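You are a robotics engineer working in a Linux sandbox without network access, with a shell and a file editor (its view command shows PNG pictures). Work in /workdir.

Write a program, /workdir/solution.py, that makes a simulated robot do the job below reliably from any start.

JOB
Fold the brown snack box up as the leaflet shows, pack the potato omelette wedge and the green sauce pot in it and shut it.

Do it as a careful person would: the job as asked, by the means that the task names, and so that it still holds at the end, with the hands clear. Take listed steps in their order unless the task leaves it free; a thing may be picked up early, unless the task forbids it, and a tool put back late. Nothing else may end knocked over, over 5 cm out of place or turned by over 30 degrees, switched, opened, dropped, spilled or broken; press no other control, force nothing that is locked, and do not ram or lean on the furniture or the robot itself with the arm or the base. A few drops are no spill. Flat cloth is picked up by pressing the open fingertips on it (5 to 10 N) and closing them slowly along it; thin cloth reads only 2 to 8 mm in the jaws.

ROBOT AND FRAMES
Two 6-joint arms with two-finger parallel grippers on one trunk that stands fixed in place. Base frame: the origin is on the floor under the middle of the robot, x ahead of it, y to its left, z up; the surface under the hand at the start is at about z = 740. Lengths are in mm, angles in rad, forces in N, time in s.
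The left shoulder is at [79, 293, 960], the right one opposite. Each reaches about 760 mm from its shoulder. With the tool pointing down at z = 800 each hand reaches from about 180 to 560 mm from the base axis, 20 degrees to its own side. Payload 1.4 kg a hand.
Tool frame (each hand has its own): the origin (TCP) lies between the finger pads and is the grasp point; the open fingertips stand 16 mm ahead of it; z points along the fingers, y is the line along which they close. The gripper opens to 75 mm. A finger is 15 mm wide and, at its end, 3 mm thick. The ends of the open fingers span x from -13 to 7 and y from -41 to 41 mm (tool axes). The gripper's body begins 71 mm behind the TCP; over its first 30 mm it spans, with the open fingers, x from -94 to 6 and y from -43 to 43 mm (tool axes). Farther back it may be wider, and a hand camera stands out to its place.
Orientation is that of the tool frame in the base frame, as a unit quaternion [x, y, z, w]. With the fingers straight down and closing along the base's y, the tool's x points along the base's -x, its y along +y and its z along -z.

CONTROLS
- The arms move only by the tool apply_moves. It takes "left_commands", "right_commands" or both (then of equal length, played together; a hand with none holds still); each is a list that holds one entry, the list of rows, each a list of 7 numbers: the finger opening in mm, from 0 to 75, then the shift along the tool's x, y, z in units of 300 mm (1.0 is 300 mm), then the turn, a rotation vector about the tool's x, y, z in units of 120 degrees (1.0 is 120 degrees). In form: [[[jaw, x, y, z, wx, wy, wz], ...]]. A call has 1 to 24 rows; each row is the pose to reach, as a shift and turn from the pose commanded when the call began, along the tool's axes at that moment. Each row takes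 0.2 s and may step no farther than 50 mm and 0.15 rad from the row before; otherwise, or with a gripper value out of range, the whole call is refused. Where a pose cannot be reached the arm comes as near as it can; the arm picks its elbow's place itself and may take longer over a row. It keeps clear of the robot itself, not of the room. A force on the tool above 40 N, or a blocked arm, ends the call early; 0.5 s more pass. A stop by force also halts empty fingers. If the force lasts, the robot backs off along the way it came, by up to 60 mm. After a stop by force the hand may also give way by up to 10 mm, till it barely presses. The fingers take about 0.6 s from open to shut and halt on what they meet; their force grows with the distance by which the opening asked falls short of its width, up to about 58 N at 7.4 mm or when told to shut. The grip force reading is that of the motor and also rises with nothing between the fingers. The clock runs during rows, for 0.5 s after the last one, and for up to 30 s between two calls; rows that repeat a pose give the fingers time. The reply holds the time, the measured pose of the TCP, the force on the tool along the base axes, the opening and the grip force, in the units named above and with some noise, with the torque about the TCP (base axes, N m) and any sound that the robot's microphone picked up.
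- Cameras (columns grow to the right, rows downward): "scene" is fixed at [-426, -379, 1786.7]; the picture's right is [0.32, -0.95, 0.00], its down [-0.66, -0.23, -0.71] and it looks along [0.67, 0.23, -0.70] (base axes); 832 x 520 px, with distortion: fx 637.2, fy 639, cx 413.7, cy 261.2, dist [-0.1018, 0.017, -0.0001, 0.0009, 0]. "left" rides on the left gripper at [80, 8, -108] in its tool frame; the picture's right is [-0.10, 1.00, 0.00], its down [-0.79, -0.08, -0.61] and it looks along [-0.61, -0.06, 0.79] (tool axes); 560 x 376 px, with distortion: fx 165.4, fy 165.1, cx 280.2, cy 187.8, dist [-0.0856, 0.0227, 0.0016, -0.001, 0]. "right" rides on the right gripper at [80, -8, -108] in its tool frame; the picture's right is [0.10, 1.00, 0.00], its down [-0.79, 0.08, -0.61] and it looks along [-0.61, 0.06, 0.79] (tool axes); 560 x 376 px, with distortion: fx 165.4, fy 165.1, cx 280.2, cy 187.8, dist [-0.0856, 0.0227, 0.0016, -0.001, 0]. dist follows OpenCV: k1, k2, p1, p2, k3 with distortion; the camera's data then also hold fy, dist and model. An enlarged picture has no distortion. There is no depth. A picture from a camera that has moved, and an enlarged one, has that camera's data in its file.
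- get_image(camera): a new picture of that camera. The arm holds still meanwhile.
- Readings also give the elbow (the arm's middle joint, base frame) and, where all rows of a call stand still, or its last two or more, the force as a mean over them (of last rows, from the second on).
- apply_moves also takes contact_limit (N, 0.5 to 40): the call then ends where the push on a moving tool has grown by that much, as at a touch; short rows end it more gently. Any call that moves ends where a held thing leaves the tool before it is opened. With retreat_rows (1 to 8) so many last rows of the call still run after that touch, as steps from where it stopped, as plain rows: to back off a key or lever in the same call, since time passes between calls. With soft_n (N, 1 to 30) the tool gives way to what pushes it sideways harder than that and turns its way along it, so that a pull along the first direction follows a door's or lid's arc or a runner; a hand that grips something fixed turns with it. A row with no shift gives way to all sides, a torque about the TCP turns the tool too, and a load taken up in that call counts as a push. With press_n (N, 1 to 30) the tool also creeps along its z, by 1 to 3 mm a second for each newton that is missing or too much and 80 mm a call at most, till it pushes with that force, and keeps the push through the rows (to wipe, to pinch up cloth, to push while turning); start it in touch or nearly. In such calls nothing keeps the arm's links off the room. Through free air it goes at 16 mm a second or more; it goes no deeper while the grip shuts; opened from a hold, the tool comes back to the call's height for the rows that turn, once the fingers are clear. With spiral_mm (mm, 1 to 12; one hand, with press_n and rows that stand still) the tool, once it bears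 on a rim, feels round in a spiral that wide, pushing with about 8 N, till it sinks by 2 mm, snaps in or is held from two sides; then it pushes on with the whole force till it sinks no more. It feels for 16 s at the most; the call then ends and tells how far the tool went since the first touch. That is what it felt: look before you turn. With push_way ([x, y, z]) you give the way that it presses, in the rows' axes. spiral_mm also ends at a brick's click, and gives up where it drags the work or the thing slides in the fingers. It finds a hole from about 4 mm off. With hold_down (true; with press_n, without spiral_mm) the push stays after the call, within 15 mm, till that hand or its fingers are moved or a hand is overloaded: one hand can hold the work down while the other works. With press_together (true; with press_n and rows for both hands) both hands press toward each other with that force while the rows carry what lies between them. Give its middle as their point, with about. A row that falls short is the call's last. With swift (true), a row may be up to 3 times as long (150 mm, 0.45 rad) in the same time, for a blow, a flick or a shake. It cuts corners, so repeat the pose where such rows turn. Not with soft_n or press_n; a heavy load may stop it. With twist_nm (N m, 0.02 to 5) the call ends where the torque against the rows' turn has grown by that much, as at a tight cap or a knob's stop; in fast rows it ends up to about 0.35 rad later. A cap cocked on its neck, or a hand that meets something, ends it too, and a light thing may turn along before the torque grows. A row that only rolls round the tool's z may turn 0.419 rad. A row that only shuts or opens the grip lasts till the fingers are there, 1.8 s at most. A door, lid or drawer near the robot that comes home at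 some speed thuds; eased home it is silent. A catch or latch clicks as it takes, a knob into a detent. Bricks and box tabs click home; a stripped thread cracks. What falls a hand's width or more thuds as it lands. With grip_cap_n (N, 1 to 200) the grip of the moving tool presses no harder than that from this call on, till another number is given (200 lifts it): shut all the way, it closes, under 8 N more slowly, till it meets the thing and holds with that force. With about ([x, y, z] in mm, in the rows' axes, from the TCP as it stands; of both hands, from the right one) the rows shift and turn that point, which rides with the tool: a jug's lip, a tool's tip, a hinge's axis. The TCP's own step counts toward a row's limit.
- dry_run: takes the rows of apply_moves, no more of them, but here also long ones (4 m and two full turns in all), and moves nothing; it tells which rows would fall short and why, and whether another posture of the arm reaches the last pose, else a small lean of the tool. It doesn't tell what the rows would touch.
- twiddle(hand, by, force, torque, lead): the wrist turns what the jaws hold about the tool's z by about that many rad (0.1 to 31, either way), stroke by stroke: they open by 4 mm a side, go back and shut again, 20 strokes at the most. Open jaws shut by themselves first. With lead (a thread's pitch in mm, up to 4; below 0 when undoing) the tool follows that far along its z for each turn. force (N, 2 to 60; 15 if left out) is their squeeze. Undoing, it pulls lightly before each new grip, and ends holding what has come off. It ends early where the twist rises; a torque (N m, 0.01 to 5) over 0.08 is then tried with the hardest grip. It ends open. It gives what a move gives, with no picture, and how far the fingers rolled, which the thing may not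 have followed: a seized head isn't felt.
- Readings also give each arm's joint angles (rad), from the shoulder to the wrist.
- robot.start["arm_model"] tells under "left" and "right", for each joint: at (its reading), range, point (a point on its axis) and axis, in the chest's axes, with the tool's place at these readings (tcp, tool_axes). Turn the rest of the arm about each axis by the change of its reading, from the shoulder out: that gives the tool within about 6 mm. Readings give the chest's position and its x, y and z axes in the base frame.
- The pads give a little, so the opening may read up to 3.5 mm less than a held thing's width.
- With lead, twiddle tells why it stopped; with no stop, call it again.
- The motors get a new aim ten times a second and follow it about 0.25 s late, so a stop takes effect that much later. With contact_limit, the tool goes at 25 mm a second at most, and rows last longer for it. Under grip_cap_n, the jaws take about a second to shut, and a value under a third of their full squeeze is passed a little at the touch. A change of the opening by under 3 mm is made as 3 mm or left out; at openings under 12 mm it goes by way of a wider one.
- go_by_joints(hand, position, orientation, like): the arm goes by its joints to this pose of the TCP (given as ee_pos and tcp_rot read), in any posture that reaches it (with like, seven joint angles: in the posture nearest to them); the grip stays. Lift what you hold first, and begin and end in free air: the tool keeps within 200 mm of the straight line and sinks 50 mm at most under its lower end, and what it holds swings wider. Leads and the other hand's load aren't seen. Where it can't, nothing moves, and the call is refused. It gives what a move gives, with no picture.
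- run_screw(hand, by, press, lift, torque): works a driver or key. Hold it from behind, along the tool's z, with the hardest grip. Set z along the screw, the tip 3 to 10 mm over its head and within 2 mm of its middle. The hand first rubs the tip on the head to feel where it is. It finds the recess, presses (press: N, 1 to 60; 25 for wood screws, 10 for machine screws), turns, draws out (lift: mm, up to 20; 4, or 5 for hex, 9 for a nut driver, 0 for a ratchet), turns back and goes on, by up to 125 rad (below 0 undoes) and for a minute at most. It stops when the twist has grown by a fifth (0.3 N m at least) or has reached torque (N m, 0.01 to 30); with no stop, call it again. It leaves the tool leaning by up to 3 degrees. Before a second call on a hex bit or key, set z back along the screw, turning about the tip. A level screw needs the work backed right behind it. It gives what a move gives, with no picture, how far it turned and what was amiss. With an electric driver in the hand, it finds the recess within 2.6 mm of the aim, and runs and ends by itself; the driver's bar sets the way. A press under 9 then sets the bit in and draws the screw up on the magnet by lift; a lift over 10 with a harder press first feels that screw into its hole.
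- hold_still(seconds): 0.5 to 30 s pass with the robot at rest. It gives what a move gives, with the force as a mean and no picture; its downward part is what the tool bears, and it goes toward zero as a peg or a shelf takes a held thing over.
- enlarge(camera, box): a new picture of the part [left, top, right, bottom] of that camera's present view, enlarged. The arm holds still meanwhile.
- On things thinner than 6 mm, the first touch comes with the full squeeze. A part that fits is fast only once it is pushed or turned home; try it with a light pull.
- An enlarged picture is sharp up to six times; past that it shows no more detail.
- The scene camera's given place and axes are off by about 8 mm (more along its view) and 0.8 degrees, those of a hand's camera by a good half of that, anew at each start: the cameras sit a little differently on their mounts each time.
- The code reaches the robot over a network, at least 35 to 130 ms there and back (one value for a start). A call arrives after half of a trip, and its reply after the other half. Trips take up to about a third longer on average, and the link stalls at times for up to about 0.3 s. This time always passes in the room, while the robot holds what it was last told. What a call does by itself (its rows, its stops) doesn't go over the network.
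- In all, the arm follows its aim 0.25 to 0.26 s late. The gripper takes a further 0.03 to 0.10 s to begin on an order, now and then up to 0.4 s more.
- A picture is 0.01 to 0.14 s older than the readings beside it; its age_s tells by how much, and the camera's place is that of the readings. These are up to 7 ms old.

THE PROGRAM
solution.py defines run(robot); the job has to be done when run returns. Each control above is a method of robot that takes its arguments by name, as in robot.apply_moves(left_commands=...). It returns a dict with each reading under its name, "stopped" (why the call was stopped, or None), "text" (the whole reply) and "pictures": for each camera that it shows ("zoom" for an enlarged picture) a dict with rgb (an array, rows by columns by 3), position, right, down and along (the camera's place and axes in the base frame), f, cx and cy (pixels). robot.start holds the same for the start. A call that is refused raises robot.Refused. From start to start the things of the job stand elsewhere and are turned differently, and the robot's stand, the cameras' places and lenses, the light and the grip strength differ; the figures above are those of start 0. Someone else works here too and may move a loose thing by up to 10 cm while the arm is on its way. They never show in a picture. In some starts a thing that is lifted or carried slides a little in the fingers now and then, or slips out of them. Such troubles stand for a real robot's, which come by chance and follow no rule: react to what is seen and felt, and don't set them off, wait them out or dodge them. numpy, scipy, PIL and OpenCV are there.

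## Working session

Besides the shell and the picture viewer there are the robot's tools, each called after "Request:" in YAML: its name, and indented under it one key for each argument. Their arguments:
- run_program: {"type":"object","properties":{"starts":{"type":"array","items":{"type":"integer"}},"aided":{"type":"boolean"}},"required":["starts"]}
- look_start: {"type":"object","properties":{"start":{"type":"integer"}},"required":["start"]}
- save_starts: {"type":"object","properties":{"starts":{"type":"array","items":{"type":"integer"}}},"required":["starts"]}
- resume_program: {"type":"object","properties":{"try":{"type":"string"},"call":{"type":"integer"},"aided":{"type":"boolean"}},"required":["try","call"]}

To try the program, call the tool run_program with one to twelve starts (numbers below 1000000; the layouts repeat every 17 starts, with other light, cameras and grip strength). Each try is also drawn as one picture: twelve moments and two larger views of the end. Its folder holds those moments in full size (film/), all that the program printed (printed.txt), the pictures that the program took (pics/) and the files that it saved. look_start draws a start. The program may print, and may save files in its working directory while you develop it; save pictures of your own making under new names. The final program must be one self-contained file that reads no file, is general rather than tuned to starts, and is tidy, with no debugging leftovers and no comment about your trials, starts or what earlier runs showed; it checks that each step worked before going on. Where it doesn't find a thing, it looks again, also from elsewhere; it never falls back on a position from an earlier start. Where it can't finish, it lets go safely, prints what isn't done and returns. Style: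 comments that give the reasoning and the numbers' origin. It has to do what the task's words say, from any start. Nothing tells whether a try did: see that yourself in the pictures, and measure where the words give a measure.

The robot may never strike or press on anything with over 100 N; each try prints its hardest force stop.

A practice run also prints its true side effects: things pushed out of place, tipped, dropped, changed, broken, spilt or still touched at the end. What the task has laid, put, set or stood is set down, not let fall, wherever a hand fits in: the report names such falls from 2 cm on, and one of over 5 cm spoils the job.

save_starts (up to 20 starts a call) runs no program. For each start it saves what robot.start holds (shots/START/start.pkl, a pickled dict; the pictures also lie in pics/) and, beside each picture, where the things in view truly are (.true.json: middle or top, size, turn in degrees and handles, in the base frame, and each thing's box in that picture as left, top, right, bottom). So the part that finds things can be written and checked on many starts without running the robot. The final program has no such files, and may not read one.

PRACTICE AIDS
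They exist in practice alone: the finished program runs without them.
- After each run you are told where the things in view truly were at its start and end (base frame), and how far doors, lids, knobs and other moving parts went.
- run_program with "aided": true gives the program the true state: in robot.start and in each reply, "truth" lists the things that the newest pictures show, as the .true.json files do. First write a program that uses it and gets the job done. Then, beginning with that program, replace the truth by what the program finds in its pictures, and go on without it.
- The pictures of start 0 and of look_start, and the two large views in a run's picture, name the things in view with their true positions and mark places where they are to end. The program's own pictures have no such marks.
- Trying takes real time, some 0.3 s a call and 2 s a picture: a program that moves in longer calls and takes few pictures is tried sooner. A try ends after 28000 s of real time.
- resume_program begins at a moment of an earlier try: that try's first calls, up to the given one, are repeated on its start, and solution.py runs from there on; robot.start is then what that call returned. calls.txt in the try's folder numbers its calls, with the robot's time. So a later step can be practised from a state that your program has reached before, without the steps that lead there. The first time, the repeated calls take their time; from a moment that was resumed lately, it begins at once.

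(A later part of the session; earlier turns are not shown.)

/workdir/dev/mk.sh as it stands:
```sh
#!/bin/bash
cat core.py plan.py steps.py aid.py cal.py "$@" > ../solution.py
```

```bash
cd /workdir; cat src/f_hands.py
```

```text
# ------------------------------------------------------------------ looking, placing and carrying

# Where both arms reach the box most freely: x, y and yaw; and how far from there counts as one unit.
EASY_PLACE, EASY_RANGE = np.array([394, -63, -20]), np.array([45, 60, 22])
OVERLOOKS = (), (.45, 0, 1.3, 1.2), (.75, .1, 1.3, 1.48)  # postures, as for raised, that show the whole table
# For each thing: its width between the pads, and a squeeze that carries it without a dent.
GRIP = {'pot': (52, 8), 'wedge': (41, 4)}


class Hands(Eyes):
    """What all the steps share: looks, presses, and making room."""

    def __init__(self, robot):
        super().__init__(robot)
        self.overview = []  # the last pictures of the whole table
        self.latched = False
        self.packed = set()
        self.unsure = {}  # the creases that a step has begun on, with the range in which each may now be

    def in_base(self, path):
        waypoints = [w if isinstance(w, tuple) else (w,) for w in path]
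        return [(self.box @ w[0], *w[1:2], *(self.box[:3, :3] @ push for push in w[2:])) for w in waypoints]

    def move(self, arm, path, **options):
        """As go, for a path in the box frame."""
        self.go(arm, self.in_base(path), **options)

    def tips_in_box(self, arm):
        return apply(inv(self.box), arm.tips()[:3, 3])

    def survey(self):
        """Three pictures of the table from each hand, taken from above the leaflet's top."""
        self.overview = []
        for arm in self.arms:
            self.go_home(arm)
        for arm in self.arms:
            for joints in OVERLOOKS:
                self.travel(arm, self.raised(arm, *joints), 75)
                self.overview.append(self.snap(arm))
            self.go_home(arm)

    def seek(self, name):
        """Find a thing in the overview; failing that, in new pictures from nearer and from farther out."""
        if self.find_thing(name, self.overview, (520, 100), 340) > FOUND:
            return
        self.survey()
        views = list(self.overview)
        for arm in self.arms:
            for joints in ((-.4, .3, 1.1, 1.1), (.1, .5, .8, 1.3), (.5, .5, .8, 1.3)):
                self.travel(arm, self.raised(arm, *joints), 75)
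                views.append(self.snap(arm))
            self.go_home(arm)
        for some in [views] + [[view] for view in views]:
            if self.find_thing(name, some, (520, 100), 420) > FOUND:
                return
        raise Setback(f'the {name} is not to be seen')

    def calibrate(self, arm, count=9):
        """Picture the flat blank from postures that differ as much as can be: this shows the arm's errors."""
        chance, weights = np.random.default_rng(0), [2, 1, 1, 1.5, 1.5, 1]
        T = pose(apply(self.box, chance.uniform([-150, -170, 85], [150, 170, 170], (2000, 3))), ANY[chance.integers(len(ANY), size=2000)])
        eye, (q, spare, _) = (T @ CAMERA)[:, :3, 3], arm.posture(T)
        target = eye + T[:, :3, 2] * ((TABLE - eye[:, 2]) / T[:, 2, 2])[:, None]
        good = (spare > 20) & (self.free_room(arm, T, 0) > 35) & (norm(target - self.box[:3, 3]) < 130)
        T, q, chosen = T[good], q[good] * weights, []
        while len(chosen) < min(count, len(q)):
            chosen.append(np.argmax(norm(q[:, None] - np.r_[q[chosen], [q.mean(0)]]).min(1)))
        while chosen:
            nearest = chosen.pop(np.argmin(abs(q[chosen] - arm.q * weights).max(1)))
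            self.travel(arm, T[nearest], 0)
            self.follow([self.snap(arm)], 0)
        self.go_home(arm)

    def viewpoints(self, arm, target, count):
        """Reachable poses all round a point in the box frame that have it in the free part of the picture."""
        chance = np.random.default_rng(0)
        R = ANY[chance.integers(len(ANY), size=1500)]
        # The fingers hide the picture's lower middle, so the point may lie up to 50 degrees to either side of them.
        rays = unit(np.c_[chance.uniform([-.55, -1.2], [-.12, 1.2], (len(R), 2)), np.ones(len(R))])
        eyes = target - (R @ rays[..., None])[..., 0] * chance.uniform(190, 330, (len(R), 1))
        T = pose(eyes - R @ CAMERA[:3, 3], R)
        T = T[(T[:, 2, 3] > 40) & (arm.posture(self.box @ T)[1] > 15)]
        room = np.minimum(self.room(arm, self.box @ T, 0), box_room(T, 0, self.angles))
        return self.box @ T[room > 28][:count]

    def inspect(self, ranges, count=2, arm=None):
        """Measure the creases named in ranges, whose angles may be anywhere from low to high.

        The pictures are taken from where the outline tells most about them. Only the given arm moves, if any is.
        """
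        names, views, options = list(ranges), [], []
        target = np.mean([corners.mean(0) for name, corners in zip(NAMES, panel_corners(self.angles)) if name in ranges], 0)
        for seer in [arm] if arm else self.arms:
            T = self.viewpoints(seer, target, 50)
            for T in T[self.from_other(seer, T, 0) > 15] if arm else T:
                options.append((seer, T, self.telling(seer.view.moved(T), names)))
        known = np.eye(len(names)) / 8 ** 2
        while options and len(views) < count:
            seer, T, told = options.pop(np.argmax([
                np.linalg.slogdet(known + told)[1] / len(names) - .12 * abs(seer.posture(T)[0] - seer.q).max() for seer, T, told in options]))
            known = known + told
            if not arm:
                self.go_home(self.other(seer))
            self.travel(seer, T, 0)
            views.append(self.snap(seer))
            options = [option for option in options if norm((option[1] @ CAMERA - T @ CAMERA)[:3, 3]) > 90]
        self.measure(views, ranges)
        self.unsure = {}

    def measure(self, views, ranges):
        for name, (low, high) in ranges.items():
            self.scan(views, name, low, high)
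        self.doubt(ANGLE_PART, [8 if name in ranges else .5 for name in CREASES])
        self.follow(views)

    def approach(self, arm, T, jaw):
        """Come to a stroke's first pose and look again, since the box may have been moved meanwhile."""
        before = self.box
        self.travel(arm, self.box @ T, jaw)
        self.follow([self.snap(arm)])
        if np.greater(distance(before, self.box), (14, .08)).any():
            raise Setback('the box is not where it was')

    def press(self, arm, path, jaw, force):
        self.approach(arm, path[0], jaw)
        T = path[1]
        # The last millimetres and the first newtons come slowly: a fingertip that lands at 30 mm/s strikes with 40 N.
        pushes = [(T, jaw, -push * UP) for push in (1, 2, 3, 5, .5 * force, force)]
        self.move(arm, [shift(T, z * UP) for z in (20, 10, 7, 5, 3, 1.5, 0)] + pushes)
        if abs(self.tips_in_box(arm)[2] - T[2, 3]) > 7:
            raise Setback(f'the {arm.name} fingertips did not come down on the card')

    def let_up(self, arm):
        self.go(arm, [arm.aim, shift(arm.aim, 8 * UP)], hold=0)
        self.withdraw(arm)

    def grip_wall(self, arm, path):
        self.approach(arm, path[0], 34)
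        self.move(arm, [path[1], (path[1], 0)], hold=5, grip_cap_n=25)
        if not (2.5 if self.latched else -1) < arm.opening < 12:
            raise Setback('the wall is not between the fingers')

    def let_go(self, arm, jaw=30):
        self.go(arm, [arm.aim, (arm.aim, jaw)], hold=3, grip_cap_n=200)
        self.withdraw(arm)

    def best_plan(self, box, demand, **options):
        """A demand lists alternatives, each the arguments of plan; either arm may take the lead."""
        return max((self.plan(arm, box, *choice, **options) for choice in demand for arm in self.arms),
                   key=lambda plan: plan.merit)

    def arrange(self, *demands):
        """Bring the box to where all the demands can be met, clear things away, and plan the first demand."""
        goal = self.placement(demands)
        on_the_way = [between(self.box, goal, part) for part in np.linspace(0, 1, 6)]
        margin = 12 if goal is self.box or self.angles['wall+'] > 75 else 28  # sliding goes in circles
        for name in sorted(set(self.things) - self.packed):
            footprint = apply(self.things[name], FOOTPRINT[name])
            without, beside = (self.best_plan(goal, demands[0], ignore=set(self.things) - there, effort=1).room
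                               for there in (set(), {name}))
            if self.from_card(footprint, on_the_way).min() < margin or beside < min(without, 6) - 3:
                self.park(name, on_the_way)
        for _ in range(5):
            if np.less(distance(self.box, goal), (6, .035)).all():
                break
            self.drag(goal)
            if self.judge(self.box, demands)[1] >= 6:
                break
        plan = self.best_plan(self.box, demands[0], ignore=self.packed)
        if plan.room < -8:
            raise Setback('there is no room for the hands')
        if len(plan.paths) == 1:
            self.go_home(self.other(plan.arm))
        return plan

    def from_card(self, points, boxes):
        """The least distance of points from any panel, with the box at any of these poses."""
        return np.min([panel_distance(name, box @ frame, points)
                       for box in boxes for name, frame in panel_frames(self.angles).items()], 0)

    def box_fits(self, boxes):
        """The room that the box has at these poses: off the leaflet and the beam, with its weight on the table."""
        points = apply(boxes, folded(panel_frames(self.angles), EDGE_PANEL[::6], np.c_[EDGES[::6, 2:4], 0 * EDGES[::6, 0]]))
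        weight = apply(boxes, [(x, y, 0) for x in (-70, 70) for y in (-55, 55)] + [(0, -150, 0)])
        return np.minimum(np.minimum(self.leaflet_distance(points) - 18, beam_distance(points) - 10).min(-1),
                          self.inside_edge(weight).min(-1))

    def judge(self, box, demands):
        """The merit and the room of these demands with the box at that pose, things aside."""
        plans = []
        for demand in demands:
            plans.append(self.best_plan(box, demand, ignore=self.things, effort=1))
            if plans[-1].room < -25:
                return -999, plans[-1].room
        return sum(plan.merit for plan in plans), min(plan.room for plan in plans)

    def placement(self, demands):
        """Where the box should lie: where it is if that will do, else as near to the easy place as it may."""
        now = flat(self.box)
        score, room = self.judge(self.box, demands)
        if room >= 6 and norm((now - EASY_PLACE) / EASY_RANGE) < 2.5:
            return self.box
        places = EASY_PLACE + np.mgrid[-100:200:25, -180:240:30, -84:85:12].reshape(3, -1).T
        poses = [np.array([on_table(*place) for place in now + (places - now) * part]) for part in (1, .75, .5, .25)]
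        # The way there need be no clearer than where the box lies now.
        good = (self.box_fits(poses[0]) > 0) & (np.min([self.box_fits(T) for T in poses[1:]], 0) > min(self.box_fits(self.box), 0) - 3)
        cost = 2 * norm((places - EASY_PLACE) / EASY_RANGE) + .5 * norm((places - now) / EASY_RANGE) + 4
        best, enough = (score - 2 * norm((now - EASY_PLACE) / EASY_RANGE), room, self.box), 0
        for k in np.flatnonzero(good)[np.argsort(cost[good])][:260]:
            score, room = self.judge(poses[0][k], demands)
            if score - cost[k] > best[0]:
                best = score - cost[k], room, poses[0][k]
            enough += best[1] >= 6
            if enough > 10:
                break
        return best[2]

    def drag(self, goal):
        """Move the box toward a pose: by a wall if one stands, else under the open fingertips."""
        kinds = [(wall_handles(name, self.angles), True) for name in ('wall+', 'wall-') if 75 < self.angles[name] < 110]
        kinds = [(front_grips(self.angles), True)] if self.latched else kinds + [(slides(self.angles), False)]
        options = []
        for part, (strokes, firm), arm in itertools.product((1, .5, .25), kinds, self.arms):
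            end = between(self.box, goal, part)
            T = np.array([between(self.box, end, k) for k in (0, .33, .67, 1)])[:, None, None] @ strokes.T
            q, spare, _ = arm.posture(T)
            room = np.minimum(spare, self.room(arm, T, strokes.jaw, self.packed)).min((0, 2)) - 12 * (not firm)
            if not firm:
                room = np.minimum(room, self.inside_edge(hand_points(COARSE[[0, 4]], T, 70)).min((0, 2, 3)) - 25)
            room = np.where(abs(np.diff(q, axis=0)).max((0, 2, 3)) > 2, -99, np.minimum(room, strokes.room))
            score = merit(room) - strokes.cost + 20 * part + 8 * firm - 99 * (room < -6)
            options.append((score.max(), arm, strokes.T[score.argmax()], end, firm))
        score, arm, path, end, firm = max(options, key=lambda option: option[0])
        if score < -50:
            raise Setback('no hand can move the box')
        self.go_home(self.other(arm))
        (self.tow if firm else self.slide)(arm, path, end)

    def tow(self, arm, path, end):
        self.grip_wall(arm, path)
        start, grip = self.box, inv(self.box) @ arm.tips()
        self.go(arm, [end @ inv(self.box) @ arm.aim], step=12, twist=.05, hold=3)
        self.box = on_table(*flat(arm.tips() @ inv(grip)))
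        self.doubt(BOX_PART, [4, 4, 2])
        self.things.update({name: self.box @ inv(start) @ self.things[name] for name in self.packed})
        self.let_go(arm)
        self.follow([self.snap(arm)])

    def slide(self, arm, path, end):
        """Card under the fingertips turns only while it also slides, 0.1 degrees a mm; small circles add the way."""
        self.press(arm, path, 70, 15)
        start, target, grip = arm.aim, end @ inv(self.box) @ arm.aim, inv(self.box) @ arm.tips()
        length, angle = distance(start, target)
        circles = int(np.clip(math.ceil((10 * math.degrees(angle) - length) / 75), 0, 5))
        parts = np.linspace(0, 1, 12 * circles + math.ceil(length / 12) + 2)
        radius = np.minimum(np.minimum(parts, 1 - parts) * circles * 45, 15)
        T = np.array([shift(between(start, target, part), r * turn(z=360 * circles * part)[:, 0]) for part, r in zip(parts, radius)])
        # The soft arm is led by the table's friction, about a third of the push.
        pushes = 5 * unit(np.gradient(T[:, :3, 3], axis=0)) - 15 * UP
        self.go(arm, [(step, 70, push) for step, push in zip(T, pushes)], step=13, twist=.05, hold=2)
        self.box = on_table(*flat(arm.tips() @ inv(grip)))
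        self.doubt(BOX_PART, [15, 15, 6])
        arm.aim = shift(arm.aim, (arm.tips() - arm.aim)[:3, 3] * [1, 1, 0])
        self.go(arm, [(arm.aim, 70, -10 * UP)], hold=0)
        self.let_up(arm)
        self.travel(arm, self.raised(arm, *OVERLOOKS[1]), 75)
        self.follow([self.snap(arm)])

    def park(self, name, boxes):
        """Set a thing aside, on this table and well clear of the box at all these poses."""
        grid = table_grid((520, 100), 240, 12)
        floor = cv2.dilate(agreement(self.overview, by_colour(like_floor), grid), np.ones((9, 9), 'u1'))
        spots = grid[floor < .3]
        clear = [self.from_card(spots, boxes + [on_table(*EASY_PLACE)]), 1.5 * self.inside_edge(spots), self.leaflet_distance(spots)]
        clear += [norm(spots - place[:3, 3]) - 10 for other, place in self.things.items() if other != name]
        cost = .05 * norm(spots - [430, 170, TABLE]) - .25 * np.minimum(np.min(clear, 0), 115)
        cost[np.min(clear, 0) < 55] = np.inf
        best = []
        while len(best) < 16 and cost.min() < np.inf:
            best.append((cost.min(), spots[cost.argmin()]))
            cost[norm(spots - best[-1][1]) < 45] = np.inf
        places = np.array([inv(self.box) @ on_table(*spot[:2], yaw) for _, spot in best for yaw in range(0, 360, 45)])
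        if not best or not self.carry(name, places, np.repeat([cost for cost, _ in best], 8)):
            self.rake(name)

    def rake(self, name):
        """Draw a thing that no hand can grasp toward a shoulder, under a push of 3 N that leaves no dent."""
        place, options = self.things[name], []
        for arm in self.arms:
            toward = unit((arm.points[0] - place[:3, 3]) * [1, 1, 0])
            ways = [length * turn(z=angle) @ toward for length in (100, 50) for angle in (0, 25, -25, 50, -50, 75, -75)]
            for rank, way in enumerate(ways):
                track = place[:3, 3] + np.outer([.5, 1], way)
                clear = [self.from_card(track, [self.box]), self.leaflet_distance(track)]
                clear += [norm(track - T[:3, 3]) - 35 for other, T in self.things.items() if other != name]
                if np.min(clear) > 45:
                    strokes = rakes(apply(inv(self.box), place[:3, 3] + HEIGHT[name] * UP), way @ self.box[:3, :3], self.angles)
                    (k, *_), (room, *_), (score, *_) = self.rate(arm, strokes, self.box, (name,))
                    options.append((score - rank, room, arm, strokes.T[k], way))
        _, room, arm, path, way = max(options, key=lambda option: option[0], default=(0, -99, None, None, None))
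        if room < -3:
            raise Setback(f'no hand can reach the {name}')
        self.go_home(self.other(arm))
        self.travel(arm, self.box @ path[0], 0)
        self.check_thing(name, arm)
        push = self.box[:3, :3].T @ (1.5 * unit(way) - 3 * UP)
        self.move(arm, [shift(path[1], 6 * UP), path[1], (path[1], 0, -3 * UP)], step=10, hold=2)
        self.move(arm, [(path[1], 0, push), (path[2], 0, push), path[2], path[3]], step=8)
        self.find_thing(name, [self.snap(arm)], place[:3, 3] + way / 2, 120)
        raise Setback(f'the {name} had to be drawn nearer first')

    def check_thing(self, name, arm):
        """It may have been moved while the arm was on its way."""
        place = self.things[name]
        self.find_thing(name, [self.snap(arm)], place[:3, 3], 120, place[2, 3] - TABLE)
        if name not in self.things or np.greater(distance(place, self.things[name]), (14, .25)).any():
            raise Setback(f'the {name} is not where it was')

    def carry(self, name, places, cost):
        """Take a thing to the best of these places in the box frame; False where no hand can."""
        (width, squeeze), G = GRIP[name], grasps(name)
        wide, T = min(width + 24, 75), inv(self.box) @ self.things[name] @ G
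        height = 100 if self.angles['wall+'] > 20 else 50
        takes, options = Strokes([shift(T, height * UP), T], wide, [self.angles] * 2, cost=.05 * lean(G), tags=G), []
        for arm in self.arms:
            index, room, score = self.rate(arm, takes, self.box, (name,))
            grips = np.array([takes.tags[k] for k in index[room > -3]]).reshape(-1, 4, 4)
            if len(grips):
                T = (places @ grips[:, None]).reshape(-1, 4, 4)
                puts = Strokes([shift(T, height * UP), T], width + 10, [self.angles] * 2,
                               cost=(cost - score[room > -3, None]).ravel(), tags=list(np.ndindex(len(grips), len(places))))
                (k, *_), (room, *_), (score, *_) = self.rate(arm, puts, self.box, (name,))
                if room > -3:
                    options.append((score, arm, grips[puts.tags[k][0]], places[puts.tags[k][1]]))
        if not options:
            return False
        _, arm, grip, place = max(options, key=lambda option: option[0])
        self.go_home(self.other(arm))
        self.take_up(arm, name, grip, height)
        self.travel(arm, shift(self.box @ place @ grip, height * UP), pace=.5)
        self.set_down(arm, name, place, grip)
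        return True

    def take_up(self, arm, name, grip, height):
        (width, squeeze), place = GRIP[name], self.things[name]
        self.travel(arm, shift(place @ grip, max(height, 70) * UP), min(width + 24, 75))
        for hover in (34, 0):
            self.check_thing(name, arm)
            self.go(arm, [shift(self.things[name] @ grip, hover * UP)], step=12)
        self.go(arm, [(arm.aim, width + 8)])
        self.go(arm, [(arm.aim, 0)], hold=10, grip_cap_n=squeeze)
        if abs(arm.opening - width) > 12:
            raise Setback(f'the {name} is not between the fingers')
        self.load = arm, name, arm.aim
        del self.things[name]
        self.go(arm, [shift(arm.aim, 15 * UP), shift(arm.aim, height * UP)], step=12)

    def set_down(self, arm, name, place, grip):
        before = self.box
        self.follow([self.snap(arm)])
        if np.greater(distance(before, self.box), (14, .08)).any() or arm.opening < GRIP[name][0] - 15:
            raise Setback(f'the box or the {name} is not where it was')
        self.move(arm, [shift(place @ grip, 20 * UP)], step=15, hold=0)
        self.move(arm, [shift(place @ grip, -UP)], step=5, hold=2)
        self.release_load(arm)
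        self.things[name] = self.box @ place

    def release_load(self, arm):
        arm.jaw = arm.opening + 10
        self.go(arm, [arm.aim], hold=3, grip_cap_n=200)
        self.load = None
        self.go(arm, [shift(arm.aim, 100 * UP)], step=15)
```

```bash
cd /workdir; cat src/g_job.py; cat src/x_aid.py; cat lg; cat src/mk.sh; cat src/ld.py src/v.py
```

```text
# ------------------------------------------------------------------ the job

# Card springs back by some 60 degrees, so each fold goes far past square and is held there for a while:
# the place along the crease, the angle, the seconds, and where the other hand may pin the blank.
BESIDE_WALLS = [(x, y) for x in (0, -25, 25) for y in (95, -100, -150)]
FOLDS = {
    'wall+': (-15, 159, 7, BESIDE_WALLS),
    'wall-': (15, 159, 7, BESIDE_WALLS),
    'flap': (0, 162, 10, [(x, y) for x in (0, -25, 25) for y in (-100, -140, -165)]),
}
LID_RANGES = {'back': (0, 92), 'lid': (-20, 40), 'flap': (80, 120)}
ALWAYS = slice(None)


class Job(Hands):
    """The leaflet's steps."""

    def __init__(self, robot):
        super().__init__(robot)
        self.tries = collections.Counter()
        self.extra_tilt = collections.Counter()
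        self.prepared = self.raised_once = self.set_back = False

    def prepare(self):
        # Straight up first, the arm that stands farther inward last, so that neither sweeps over the table.
        for arm in sorted(self.arms, key=lambda arm: -arm.side * arm.aim[1, 3]):
            self.travel(arm, self.raised(arm, arm.q[0]), 75)
            self.go_home(arm)
        self.survey()
        self.find_blank(self.overview)
        agree, sought = np.sum([self.fit(view, (22, 14, 8, 4, 3)) for view in self.overview], 0)
        if agree < .6 * sought:
            self.box = None
            raise Setback('the flat box is not to be seen')
        self.find_surroundings()
        for arm in self.arms:
            self.calibrate(arm)
        self.find_surroundings()
        self.prepared = True

    def find_surroundings(self):
        self.find_leaflet(self.overview)
        self.find_table_edge(self.overview)
        for name in GRIP:
            self.find_thing(name, self.overview, (520, 100), 340)

    def lift(self, name):
        """Nothing gets under a flat panel. So pinch it between its edge and the card behind its crease, and tip the hand."""
        plan = self.arrange([(pinches(name, self.angles, 2.3),)])
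        arm, (path,), (out, hinge) = plan.arm, plan.paths, crease_frame(name)[0].T[:2, :3]
        top = math.degrees(distance(path[1], path[3])[1])
        T = about(path[1][:3, 3], hinge * rad(self.extra_tilt[name])) @ path[1]
        self.press(arm, [path[0], T], 75, 17)
        self.unsure = {name: (0, 28)}
        arm.jaw = 44
        self.move(arm, [(T, 44, -17 * UP)], hold=4, grip_cap_n=7)
        width = arm.opening
        T = shift(T, out * (out @ (self.tips_in_box(arm) - T[:3, 3])))
        for tips, squeeze in ((range(1, 5), 7), ([4, 4, 4, 5, 6, 8, 10, *np.arange(top, 11, -3)[::-1], *[top] * 10], 12)):
            self.move(arm, [(about(T[:3, 3] - out * width / 2, -hinge * rad(k)) @ T, 44, -20 * UP) for k in tips], grip_cap_n=squeeze)
        held, T = arm.opening > 48, arm.aim
        arm.jaw = min(arm.opening + 7, 75)
        self.go(arm, [(T, arm.jaw, -8 * UP), (T, arm.jaw, -3 * UP), T, shift(T, 6 * UP), shift(T, 50 * UP)], hold=0, grip_cap_n=200)
        if not held:
            # The tilt shares the push between the fingers: too little and the outer one rides over the edge,
            # too much and the inner one slides across the crease.
            self.extra_tilt[name] += .7 * (width > 69) - .7 * (width < 57)
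        self.expect(**{name: 12})
        self.inspect(self.unsure, 1)

    def sweep(self, arm, path, way, pushes):
        """Lead the shut fingertips in from outside and along a way of (pose, way out of the panel)."""
        first, out = way[0]
        self.approach(arm, path[0], 0)
        self.move(arm, [shift(first, 12 * out + 6 * UP), shift(first, 12 * out), first], step=10, hold=0)
        self.move(arm, [(T, 0, -push * out) for (T, out), push in zip(way, np.linspace(*pushes, len(way)))])

    def fold(self, name):
        along, peak, seconds, spots = FOLDS[name]
        states = [self.angles] + [{**self.angles, name: k} for k in (90, peak)]
        plan = self.arrange([(folds(name, self.angles, along, peak), (holds(spots, states), ALWAYS))])
        arm, mate, (path, hold) = plan.arm, self.other(plan.arm), plan.paths
        self.go_home(arm)
        self.press(mate, hold, 50, 16)
        stages = [self.angles[name], *np.arange(peak, self.angles[name] + 3, -7)[::-1]]
        way = [fold_pose(name, {**self.angles, name: k}, along, path[0][:3, :3]) for k in stages]
        ear = name.replace('wall', 'ear')
        self.unsure = {name: (0, 130)} if name == 'flap' else {name: (0, 130), ear: (-60, 20)}
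        self.sweep(arm, path, way, (1, 4))
        self.wait(min(30, seconds * self.tries['fold', name]))
        self.move(arm, [T for (T, _), k in zip(way, stages) if k > 65][::-2], hold=0)
        self.expect(**{**dict.fromkeys(self.unsure, -20), name: 95})
        self.withdraw(arm)
        self.let_up(mate)
        self.inspect(self.unsure)

    def fold_ear(self, name, peak=150):
        """The other hand holds the side wall just short of upright: beyond that the ear would catch on the floor."""
        wall, side = name.replace('ear', 'wall'), 1 if name == 'ear+' else -1
        upright = {**self.angles, wall: 88}
        plan = self.arrange([(ear_pushes(name, upright, peak), (wall_grips(wall, upright), ALWAYS))])
        arm, mate, (path, (over, grip)) = plan.arm, self.other(plan.arm), plan.paths
        slant = side * cosd(self.angles[wall]) * X_WAY
        self.go_home(arm)
        self.approach(mate, shift(over, 50 * slant), 40)
        self.move(mate, [shift(grip, 20 * UP + 30 * slant), shift(grip, 4 * UP)], hold=0)
        self.move(mate, [(shift(grip, 4 * UP), 10), (grip, 3), (grip, 0, -4 * UP), (grip, 0, -10 * UP)], hold=3)
        self.expect(**{wall: 88})
        stages = [self.angles[name], *np.arange(peak, self.angles[name] + 3, -10)[::-1]]
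        way = [ear_pose(name, {**upright, name: k}, path[0][:3, :3])[::2] for k in stages]
        self.unsure = {wall: (70, 110), name: (-40, 130)}
        self.sweep(arm, path, way, (1.5, 1.5))
        self.wait(min(30, 8 * self.tries['fold_ear', name]))
        self.move(arm, [T for (T, _), k in zip(way, stages) if k > 60][::-2], hold=0)
        self.expect(**{name: 90})
        self.withdraw(arm)
        self.go_home(arm)
        self.expect(**{wall: 90})
        self.let_go(mate)
        self.inspect(self.unsure)

    def fold_front(self):
        """Front wall up and inner wall over in one stroke; then a press on the ridge sets the tabs in their slots."""
        pins = holds([(x, y) for x in (0, -25, 25) for y in (-25, -45)], [self.angles] * 2)
        plan = self.arrange([(front_strokes(self.angles, -35 * side), (pins, slice(1, None)),
                              (ridge_presses(self.angles, 64 * side), slice(-1, None))) for side in (1, -1)])
        arm, mate, (path, hold, ridge) = plan.arm, self.other(plan.arm), plan.paths
        self.go_home(arm)
        self.press(mate, hold, 50, 18)
        self.approach(arm, path[0], 0)
        way = front_path(self.angles, *plan.tag)
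        self.unsure = {'front': (0, 100), 'inner': (0, 130)}
        self.move(arm, [shift(way[0][0], [0, 25, 6]), shift(way[0][0], [0, 25, 0]), way[0][0]], step=10, hold=0)
        for part in (way[:10], way[10:20], way[20:]):
            self.move(arm, [(T, jaw, -out) for T, jaw, out, _ in part], step=12, twist=.07, hold=0)
        self.heard = ''
        self.move(arm, [(path[-1], 12)])
        self.move(arm, [(path[-1], 0)], hold=6, grip_cap_n=25)
        self.expect(front=90, top=54, inner=126, **{'ear+': 90, 'ear-': 90})
        if not 2.5 < arm.opening < 12:
            raise Setback('the front wall is not between the fingers')
        self.let_up(mate)
        for offset in (0, -2, 2):
            if self.heard.count('click') < 2:
                self.press_ridge(mate, arm, shift(ridge, offset * Y_WAY))
        self.go_home(mate)
        # Unless the tabs hold it, the front wall springs back to about 52 degrees.
        clicked = 'click' in self.heard
        self.expect(**{'top': 88, 'inner': 92} if clicked else {'front': 52, 'top': 34, 'inner': 76})
        self.let_go(arm, 40 if clicked else 75)
        self.inspect({'front': (20, 100)} if clicked else self.unsure)
        self.latched = self.angles['front'] > 80 and clicked
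        if self.latched:
            self.expect(**dict.fromkeys(('wall+', 'wall-', 'front'), 90))

    def press_ridge(self, arm, holder, path):
        """The tabs snap in at about 24 N, provided that the other hand's grip lets the inner wall slide."""
        self.approach(arm, path[0], 0)
        T = path[1]
        self.move(arm, [shift(T, 8 * UP), shift(T, 3 * UP), T])
        self.go(holder, [(holder.aim, 0)], hold=4, grip_cap_n=4)
        for force in range(4, 37, 4):
            self.move(arm, [(T, 0, -force * UP)], hold=3)
            _, y, z = self.tips_in_box(arm)
            if self.heard.count('click') >= 2 or z < 44:
                break
            T = shift(T, np.clip(.6 * (55 - y), -2, 2) * Y_WAY)
        self.move(arm, [(T, 0, -force / 2 * UP), T], hold=0)
        self.go(holder, [(holder.aim, 0)], hold=4, grip_cap_n=25)
        self.move(arm, [path[0]])

    def raise_lid(self):
        """The creases of back wall and lid stay where they are put, so this goes on from wherever they are."""
        up, leaning = {**self.angles, 'back': 91, 'lid': 11}, {**self.angles, 'back': 62, 'lid': 8}
        lifted = self.angles if self.angles['back'] > 6 else {**self.angles, 'back': 14, 'lid': 6}
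        parts = [flap_lifts(self.angles)] if self.angles['back'] <= 6 else []
        parts += [flap_hooks(up)] if self.raised_once else [lid_raises(lifted), flap_hooks(up)]
        plan = self.arrange([(front_grips(self.angles), *((strokes, slice(1, None)) for strokes in parts))], self.shutting(leaning))
        holder, arm = plan.arm, self.other(plan.arm)
        self.go_home(arm)
        self.grip_wall(holder, plan.paths[0])
        self.go(holder, [(holder.aim, 0, -4 * UP)])
        self.unsure = LID_RANGES
        if self.angles['back'] <= 6:
            path = self.choose(arm, flap_lifts(self.angles))
            self.approach(arm, path[0], 36)
            self.move(arm, [path[1], (path[1], 0)], hold=6, grip_cap_n=15)
            self.move(arm, path[2:], step=15, hold=5)
            self.move(arm, [path[3], (path[3], 30), path[3], path[3] @ pose(-50 * UP)], hold=2, grip_cap_n=200)
            self.expect(back=14, lid=6)
            self.inspect({**LID_RANGES, 'back': (0, 30)}, 2, arm)
            if self.angles['back'] + self.angles['lid'] < 8:
                raise Setback('the lid has not come off the table')
        if not self.raised_once:
            path = self.choose(arm, lid_raises(self.angles))
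            self.approach(arm, shift(path[0], 60 * UP), 0)
            self.unsure = LID_RANGES
            self.move(arm, [path[0], shift(path[1], -25 * Y_WAY), *path[1:]], step=10, hold=3)
            self.move(arm, [shift(path[-1], [0, -50, 20])], step=15)
            self.expect(back=91, lid=11)
            self.inspect(LID_RANGES, 2, arm)
            if self.angles['back'] < 86:
                raise Setback('the back wall is not upright')
            self.raised_once = True
        path = self.choose(arm, flap_hooks(self.angles))
        self.approach(arm, path[0], 0)
        self.unsure = LID_RANGES
        self.move(arm, path[1:], step=10)
        self.wait(4)
        self.move(arm, [path[4], path[3], shift(path[3], 12 * Y_WAY), shift(path[3], [0, 12, 60])], step=15)
        self.expect(back=62, lid=8)
        self.let_go(holder)
        self.inspect(LID_RANGES)

    def flap_edge(self):
        return apply(panel_frames(self.angles)['flap'], [0, -294.6, 0])

    def pack(self, name):
        """The pot goes into one half and the wedge into the other, clear of the strip that the flap will take."""
        if name not in self.things:
            self.seek(name)
        if self.in_box(name):
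            return self.packed.add(name)
        places = np.array([pose([x, y, CARD], turn(z=yaw)) for x in (-41, -34, -27, 27, 34, 41) for y in (-15, -3, 9)
                           for yaw in range(0, 360, 30 if name == 'pot' else 15) if name == 'wedge' or abs(x) > 30])
        outline = apply(places, FOOTPRINT[name])
        room = np.minimum(72 - abs(outline[..., 0]), np.minimum(44 - outline[..., 1], outline[..., 1] + 52)).min(1)
        for other in self.packed:
            room = np.minimum(room, footprint_distance(other, inv(self.box) @ self.things[other], outline).min(1) - 8)
        if not self.carry(name, places[room > 0], -.5 * np.minimum(room[room > 0], 8)):
            return self.park(name, [self.box])
        views = self.look_inside()
        self.find_thing(name, views, self.box[:3, 3], 100, CARD)
        if name in self.things and self.in_box(name):
            self.packed.add(name)

    def in_box(self, name):
        return np.less(abs(apply(inv(self.box), self.things[name][:3, 3])[:2]), (70, 50)).all()

    def look_inside(self):
        T = pose([0, 50, 230] - ANY @ CAMERA[:3, 3], ANY)[ANY @ [-sind(18), 0, cosd(18)] @ unit([0, -50, -230]) > cosd(16)]
        T = np.concatenate([shift(T, [x, 0, z]) for x in (0, -25, 25) for z in (0, 40)])
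        plan = self.best_plan(self.box, [(Strokes([T], 0, [self.angles]),)], effort=1)
        self.go_home(self.other(plan.arm))
        self.travel(plan.arm, self.box @ plan.paths[0][0], 0)
        views = [self.snap(plan.arm)]
        self.follow(views)
        return views

    def shutting(self, angles):
        return [(flap_tucks(angles), (lid_closes(angles), slice(2, 5, 2)))]

    def shut(self):
        plan = self.arrange(self.shutting(self.angles))
        tucker, arm, (tuck, close) = plan.arm, self.other(plan.arm), plan.paths
        pushes = [.7 * panel_frames({'back': 91, 'lid': lid})['lid'][:3, 2] for lid in [self.angles['lid']] * 3 + [s[0] for s in SHUTTING]]
        close = [(T, 0, push) for T, push in zip(close, pushes)]
        self.go_home(arm)
        self.approach(tucker, tuck[0], 0)
        self.move(tucker, [shift(tuck[1], 15 * Y_WAY), tuck[1]], step=10)
        self.approach(arm, close[0][0], 0)
        self.unsure = {'back': (40, 92), 'lid': (0, 95), 'flap': (0, 130)}
        self.move(arm, close[1:5], step=10)
        self.expect(back=91, lid=46)
        self.move(tucker, [shift(tuck[1], 18 * Y_WAY), shift(tuck[2], 18 * Y_WAY), tuck[2]], step=10)
        self.go_together({arm: self.in_base(close[5:9]), tucker: self.in_base(tuck[3:])}, step=4)
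        self.expect(lid=71, flap=104)
        self.move(tucker, [tuck[-1] @ pose(-60 * UP)], step=15)
        self.inspect({'lid': (50, 90), 'flap': (60, 130)}, 2, tucker)
        if self.flap_edge()[1] > 64:
            raise Setback('the flap is not behind the front wall')
        self.go_home(tucker)
        self.unsure = {'lid': (50, 95)}
        self.move(arm, close[-1:], step=6)
        for force in (2, 4, 7):
            self.move(arm, [(close[-1][0], 0, -force * UP)], hold=3)
        self.expect(lid=89, flap=100)
        self.let_up(arm)
        self.inspect(self.unsure)

    def lift_or_fold(self, name):
        """At 7 degrees a panel's edge is 7 mm up, enough for a fingertip; if one has missed it, ask for more."""
        return self.lift if self.angles[name] < (10 if self.tries['fold', name] else 7) else self.fold, name

    def next_step(self):
        """What the leaflet and the job call for, given what was last seen: a method and its arguments."""
        angles = self.angles
        if not self.prepared:
            return self.prepare,
        if not self.latched:
            # The inner wall's edge is eased off the table first: later the ears leave the hand no room to tip.
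            if angles['front'] + angles['top'] + angles['inner'] < (7 if angles['ear+'] < 45 else 4):
                return self.lift, 'inner'
            for wall, ear in (('wall+', 'ear+'), ('wall-', 'ear-')):
                if angles[wall] < 90 - 2 * self.tries['fold', wall] and angles[ear] < 45:
                    return self.lift_or_fold(wall)
            for ear in ('ear+', 'ear-'):
                if angles[ear] < 72:
                    return self.fold_ear, ear
            return self.fold_front,
        if not self.packed:
            if angles['flap'] < 85 and angles['back'] < 6:
                return self.lift_or_fold('flap')
            if not self.raised_once or self.flap_edge()[1] > -52:
                return self.raise_lid,
        for name in GRIP:
            if name not in self.packed:
                return self.pack, name
        return (self.shut,) if angles['back'] + angles['lid'] < 174 else None

    def hands_off(self):
        """Get both hands clear without dropping anything."""
        if self.load:
            arm, name, taken = self.load
            if arm.opening > GRIP[name][0] - 15:
                self.travel(arm, shift(taken, 100 * UP), pace=.5)
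                self.go(arm, [shift(taken, 15 * UP), taken], step=8, hold=2)
                self.release_load(arm)
            self.load = None
        for arm in self.arms:
            if self.box is not None and arm.aim[2, 3] < TABLE + 190:
                self.let_go(arm, min(75, arm.opening + 16) if arm.opening > 1.5 else 0)
        for arm in self.arms:
            self.go_home(arm)

    def recover(self):
        """After a setback, look at everything afresh."""
        self.hands_off()
        if self.prepared:
            self.survey()
            self.follow(self.overview)
            for name in set(GRIP) - self.packed:
                self.find_thing(name, self.overview, (520, 100), 340)
            if self.unsure:
                self.measure(self.overview, self.unsure)
                self.inspect(self.unsure)
        self.set_back = False

    def work(self):
        for step, *arguments in iter(lambda: (self.recover,) if self.set_back else self.next_step(), None):
            key = step.__name__, *arguments
            self.tries[key] += 1
            if self.tries[key] > (20 if self.set_back else 7):
                return
            try:
                step(*arguments)
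            except Setback as why:
                print(f"{' '.join(key)}: {why}")
                self.set_back = True

    def not_done(self):
        shut = self.latched and self.next_step() is None
        missing = [] if self.latched and self.raised_once else ['the box is not folded up']
        missing += [f'the {name} is not packed' for name in GRIP if name not in self.packed]
        return missing + ([] if shut else ['the lid is not shut'])


def run(robot):
    finish(Job(robot))


def finish(job):
    job.work()
    for _ in range(3):
        with contextlib.suppress(Setback):
            job.hands_off()
            break
    print('Not done: ' + ', '.join(job.not_done()) if job.not_done() else 'Done.')

# ---- dev hook
import pickle,sys,time,traceback,base64,os
np.set_printoptions(precision=1,suppress=True,linewidth=200)
SHORT={'right ear':'ear-','left ear':'ear+','right side wall':'wall-','left side wall':'wall+','front wall':'front','wall top':'top','inner wall':'inner','back wall':'back','lid':'lid','lid flap':'flap'}
LOG=open('log.txt','w'); REC=[]; CFG=globals().get('CFG',{})
def log(*a): print(*a,file=LOG,flush=True)
def fa(A): return ' '.join(f'{n}={A[n]:.0f}' for n in CREASES if n in A and abs(A[n])>.6)
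class Spy:
    def __init__(s,r): s.r=r; s.start=r.start; s.Refused=r.Refused; s.n=0; s.T={}; s.A={}; s.t=0; s.see(r.start)
    def see(s,o):
        s.t=o.get('time',s.t); T={t['name'].replace('brown snack box ','').replace('brown snack ',''):t for t in o.get('truth',[])}; s.T.update(T)
        s.A.update({SHORT[n]:t['now'] for n,t in T.items() if n in SHORT and 'now' in t}); s.last=o
    def __getattr__(s,k):
        def f(**kw):
            s.n+=1; o=getattr(s.r,k)(**kw); s.see(o); h=[l for l in o['text'].split('\n') if 'heard' in l]
            if o.get('stopped') or h: log('   !',s.n,o.get('stopped'),*h)
            return o
        return f
    told={}
    def news(s):
        d={n:a for n,a in s.A.items() if abs(a-s.told.get(n,0))>.9}; s.told={**s.told,**d}; return ' '.join(f'{n}={a:.0f}' for n,a in d.items())
    def tbox(s):
        b=s.T.get('box'); return f"[{b['centre'][0]:.0f} {b['centre'][1]:.0f} {(b['yaw']+360)%360-180:.0f} t{b.get('tilt',0):.0f}]" if b else ''
def pack_view(v):
    d=dict(v.__dict__); d['arm']=v.arm.name; d.pop('colours'); return d
def pack_arm(a): return dict(a.__dict__,view=None)
_Job=Job
class Job(_Job):
    def snap(s,arm):
        v=super().snap(arm); v.png=cv2.imencode('.png',s.robot.last['pictures'][arm.name]['rgb'])[1]; v.n=s.robot.n; return v
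    def go_together(s,paths,**k):
        super().go_together(paths,**k); f=sys._getframe(1)
        while f.f_code.co_name in('go','move'): f=f.f_back
        if f.f_code.co_name!='travel' and s.box is not None:
            for a in paths: log(f'    {s.robot.n} {f.f_code.co_name}',a.name[0],s.tips_in_box(a).round(),'err',((a.tips()-a.aim)[:3,3]@s.box[:3,:3]).round(),f'jaw {a.opening:.0f} |',s.robot.news(),s.robot.tbox())
    ranges=None
    def measure(s,views,ranges):
        s.ranges=ranges; s.before=s.state(),s.spread.copy(); super().measure(views,ranges); s.ranges=None
    def follow(s,views,*a):
        x,P=s.before if s.ranges is not None else(s.state(),s.spread.copy()); r=super().follow(views,*a); A=s.robot.A
        REC.append(dict(n=s.robot.n,step=s.title,ranges=s.ranges,args=a,x=x,P=P,views=[pack_view(v) for v in views],A=dict(A),T=pickle.loads(pickle.dumps(s.robot.T)),after=s.state(),card=[a.card for a in s.arms],things=dict(s.things),r=r))
        bad={n:f'{s.angles[n]:.0f}/{A[n]:.0f}' for n in A if abs(s.angles[n]-A[n])>4}
        log(f'  {s.robot.n} see',list(s.ranges or[]),len(views),'%d/%d'%tuple(r),flat(s.box),s.robot.tbox(),bad or'',''if A else fa(s.angles))
        if CFG.get('angles'): s.angles={**s.angles,**A}
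        return r
    def find_thing(s,name,views,*a):
        r=super().find_thing(name,views,*a); t=[t for n,t in s.robot.T.items() if name in n.split()]
        REC.append(dict(n=s.robot.n,thing=name,args=a,x=s.state(),views=[pack_view(v) for v in views] if len(views)<3 else[],T=t,card=[a.card for a in s.arms],r=r))
        log(f'  {s.robot.n} {name} {r:.2f}',flat(s.things[name]) if name in s.things else None,*[(np.round(q['centre']),round(q['yaw'])) for q in t]); return r
    title='prepare'
    def next_step(s):
        r=super().next_step(); s.title=r and ' '.join([r[0].__name__,*r[1:]]); log(f'== {s.robot.n} t{s.robot.t:.0f}',s.title,'|',fa(s.angles),'| true',fa(s.robot.A)); s.steps.append(s.title)
        d={k:v for k,v in s.__dict__.items() if k not in('robot','overview','arms')}; d['arms']=[pack_arm(a) for a in s.arms]; d['overview']=[pack_view(v) for v in s.overview]
        pickle.dump(d,open(f'state{s.robot.n}.pkl','wb'))
        if s.title and s.title.startswith(CFG.get('stop','#')): return None
        return r
    def arrange(s,*d):
        t=time.process_time(); p=super().arrange(*d); log(f'  plan {p.arm.name} room {p.room:.0f} cpu {time.process_time()-t:.0f}',*[f'z{P[1,:3,2]}x{P[1,:3,0]}' for P in p.paths]); return p
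    def recover(s): log('  RECOVER'); s.steps.append('!'); super().recover()
def unpack_view(d,arms):
    v=View.__new__(View); v.__dict__.update(d); v.arm=arms[d['arm']=='right']; v.colours=colours_of(cv2.imdecode(d['png'],1)); return v
def run(robot):
    r=Spy(robot)
    if 'state' in CFG:
        d=pickle.load(open(CFG['state'],'rb')); job=Job.__new__(Job); arms=[Arm.__new__(Arm) for _ in HANDS]
        for a,x in zip(arms,d['arms']): a.__dict__.update(x)
        job.__dict__.update({**dict(prepared=True,set_back=False,unsure={},tries=collections.Counter()),**d},robot=r,arms=arms,overview=[unpack_view(v,arms) for v in d['overview']]); [setattr(v.arm,'view',v) for v in job.overview]; r.n=int(CFG['state'].split('state')[-1][:-4]); r.A=dict(job.angles) if r.T else{}
    else: job=Job(r)
    job.steps=[]
    try: finish(job)
    except Exception: log(traceback.format_exc()); print(traceback.format_exc()[-500:])
    finally:
        pickle.dump(([pack_arm(a) for a in job.arms],REC),open('rec.pkl','wb'))
        print(f't{r.t:.0f} n{r.n}',','.join(str(t).replace('fold_ear','').replace('fold','F').replace('lift','L').replace(' ','') for t in job.steps))
#!/bin/bash
# lg run from to : compact log lines with call numbers in range
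awk -v a=$2 -v b=$3 '{for(i=1;i<=2;i++) if($i ~ /^[0-9]+$/){n=$i;break}} n>=a && n<=b' /workdir/runs/$1/log.txt | sed 's/  */ /g; s/\. / /g; s/\.]/]/g; s/\[ /[/g; s/ t0]/]/; s/ | true.*//' | cut -c1-${4:-170}
#!/bin/bash
# ./mk.sh            -> final program;  ./mk.sh "{'angles':1}" [extra.py] -> with dev hook
cd /workdir/src; cat a_geo.py b_arm.py c_room.py d_eyes.py e_strokes.py f_hands.py g_job.py > ../solution.py
if [ -n "$1" ]; then echo "CFG=$1" >> ../solution.py; cat x_aid.py $2 >> ../solution.py; fi
python -c "compile(open('../solution.py').read(),'s','exec')"
# offline access to a run's states and records
import sys,pickle,time,glob
for f in ('a_geo','b_arm','c_room','d_eyes','e_strokes','f_hands','g_job'): exec(compile(open(f'/workdir/src/{f}.py').read(),f+'.py','exec'))
np.set_printoptions(precision=1,suppress=True,linewidth=200)
def mkarms(ds):
    arms=[Arm.__new__(Arm) for _ in HANDS]
    for a,x in zip(arms,ds): a.__dict__.update(x)
    return arms
def unpack_view(d,arms):
    v=View.__new__(View); v.__dict__.update(d); v.arm=arms[d['arm']=='right']; v.rgb=cv2.imdecode(d['png'],1); v.colours=colours_of(v.rgb); return v
def state(run,n):
    d=pickle.load(open(f'/workdir/runs/{run}/state{n}.pkl','rb')); j=Job.__new__(Job); arms=mkarms(d['arms'])
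    j.__dict__.update(d,arms=arms,overview=[unpack_view(v,arms) for v in d['overview']]); [setattr(v.arm,'view',v) for v in j.overview]; return j
def records(run): return pickle.load(open(f'/workdir/runs/{run}/rec.pkl','rb'))
def replay(armd,r):
    j=Job.__new__(Job); j.arms=mkarms(armd); j.things=dict(r.get('things',{})); j.set_state(r['x'].copy())
    if 'P' in r: j.spread=r['P'].copy()
    for a,c in zip(j.arms,r['card']): a.card=c
    return j,[unpack_view(v,j.arms) for v in r['views']]
def draw(j,v,angles=None,scale=2):
    im=cv2.resize(np.clip(v.rgb*1.0,0,255).astype('u1')[...,::-1],None,fx=scale,fy=scale,interpolation=cv2.INTER_CUBIC); A=angles or j.angles
    P=apply(inv(v.camera())@j.box,folded(panel_frames(A),EDGE_PANEL,np.c_[EDGES[:,2:4],np.full(len(EDGES),.8)]))
    for p in v.pixels(P[P[:,2]>15]): cv2.circle(im,tuple(np.rint((p+.5)*scale).astype(int).tolist()),1,(255,0,0),-1)
    for p in silhouette(v,j.box,A)[2]: cv2.circle(im,tuple(np.rint((p+.5)*scale).astype(int).tolist()),1,(0,0,255),-1)
    return im
# python v.py run n [n...] : overlay of the fitted model (blue all, red silhouette) on the pictures of those records
exec(open('/workdir/src/ld.py').read())
armd,R=records(sys.argv[1]); ims=[]
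for n in sys.argv[2:]:
  for r in R:
    if r['n']==int(n) and 'after' in r:
        j,V=replay(armd,r); j.set_state(r['after'].copy())
        for v in V[:3]:
            im=draw(j,v,None,3); P=v.pixels(apply(inv(v.camera())@j.box,np.concatenate(panel_corners(j.angles))))*3
            lo=np.clip(P.min(0)-40,0,None).astype(int); hi=(P.max(0)+40).astype(int); im=im[lo[1]:hi[1],lo[0]:hi[0]]
            k=min(640/im.shape[1],480/im.shape[0]); im=cv2.resize(im,None,fx=k,fy=k,interpolation=cv2.INTER_AREA); o=np.zeros((480,640,3),'u1'); o[:im.shape[0],:im.shape[1]]=im[:480,:640]; cv2.putText(o,n,(4,20),0,.7,(0,255,255),2); ims.append(o)
while len(ims)%2: ims.append(ims[0]*0)
cv2.imwrite('/workdir/v.png',np.vstack([np.hstack(ims[i:i+2]) for i in range(0,len(ims),2)]))
```

```bash
cd /workdir/src; ./mk.sh "{}"; tail -3 ../solution.py | cut -c1-150
```

```text
    finally:
        pickle.dump(([pack_arm(a) for a in job.arms],REC),open('rec.pkl','wb'))
        print(f't{r.t:.0f} n{r.n}',','.join(str(t).replace('fold_ear','').replace('fold','F').replace('lift','L').replace(' ','') for t in job.steps))
```

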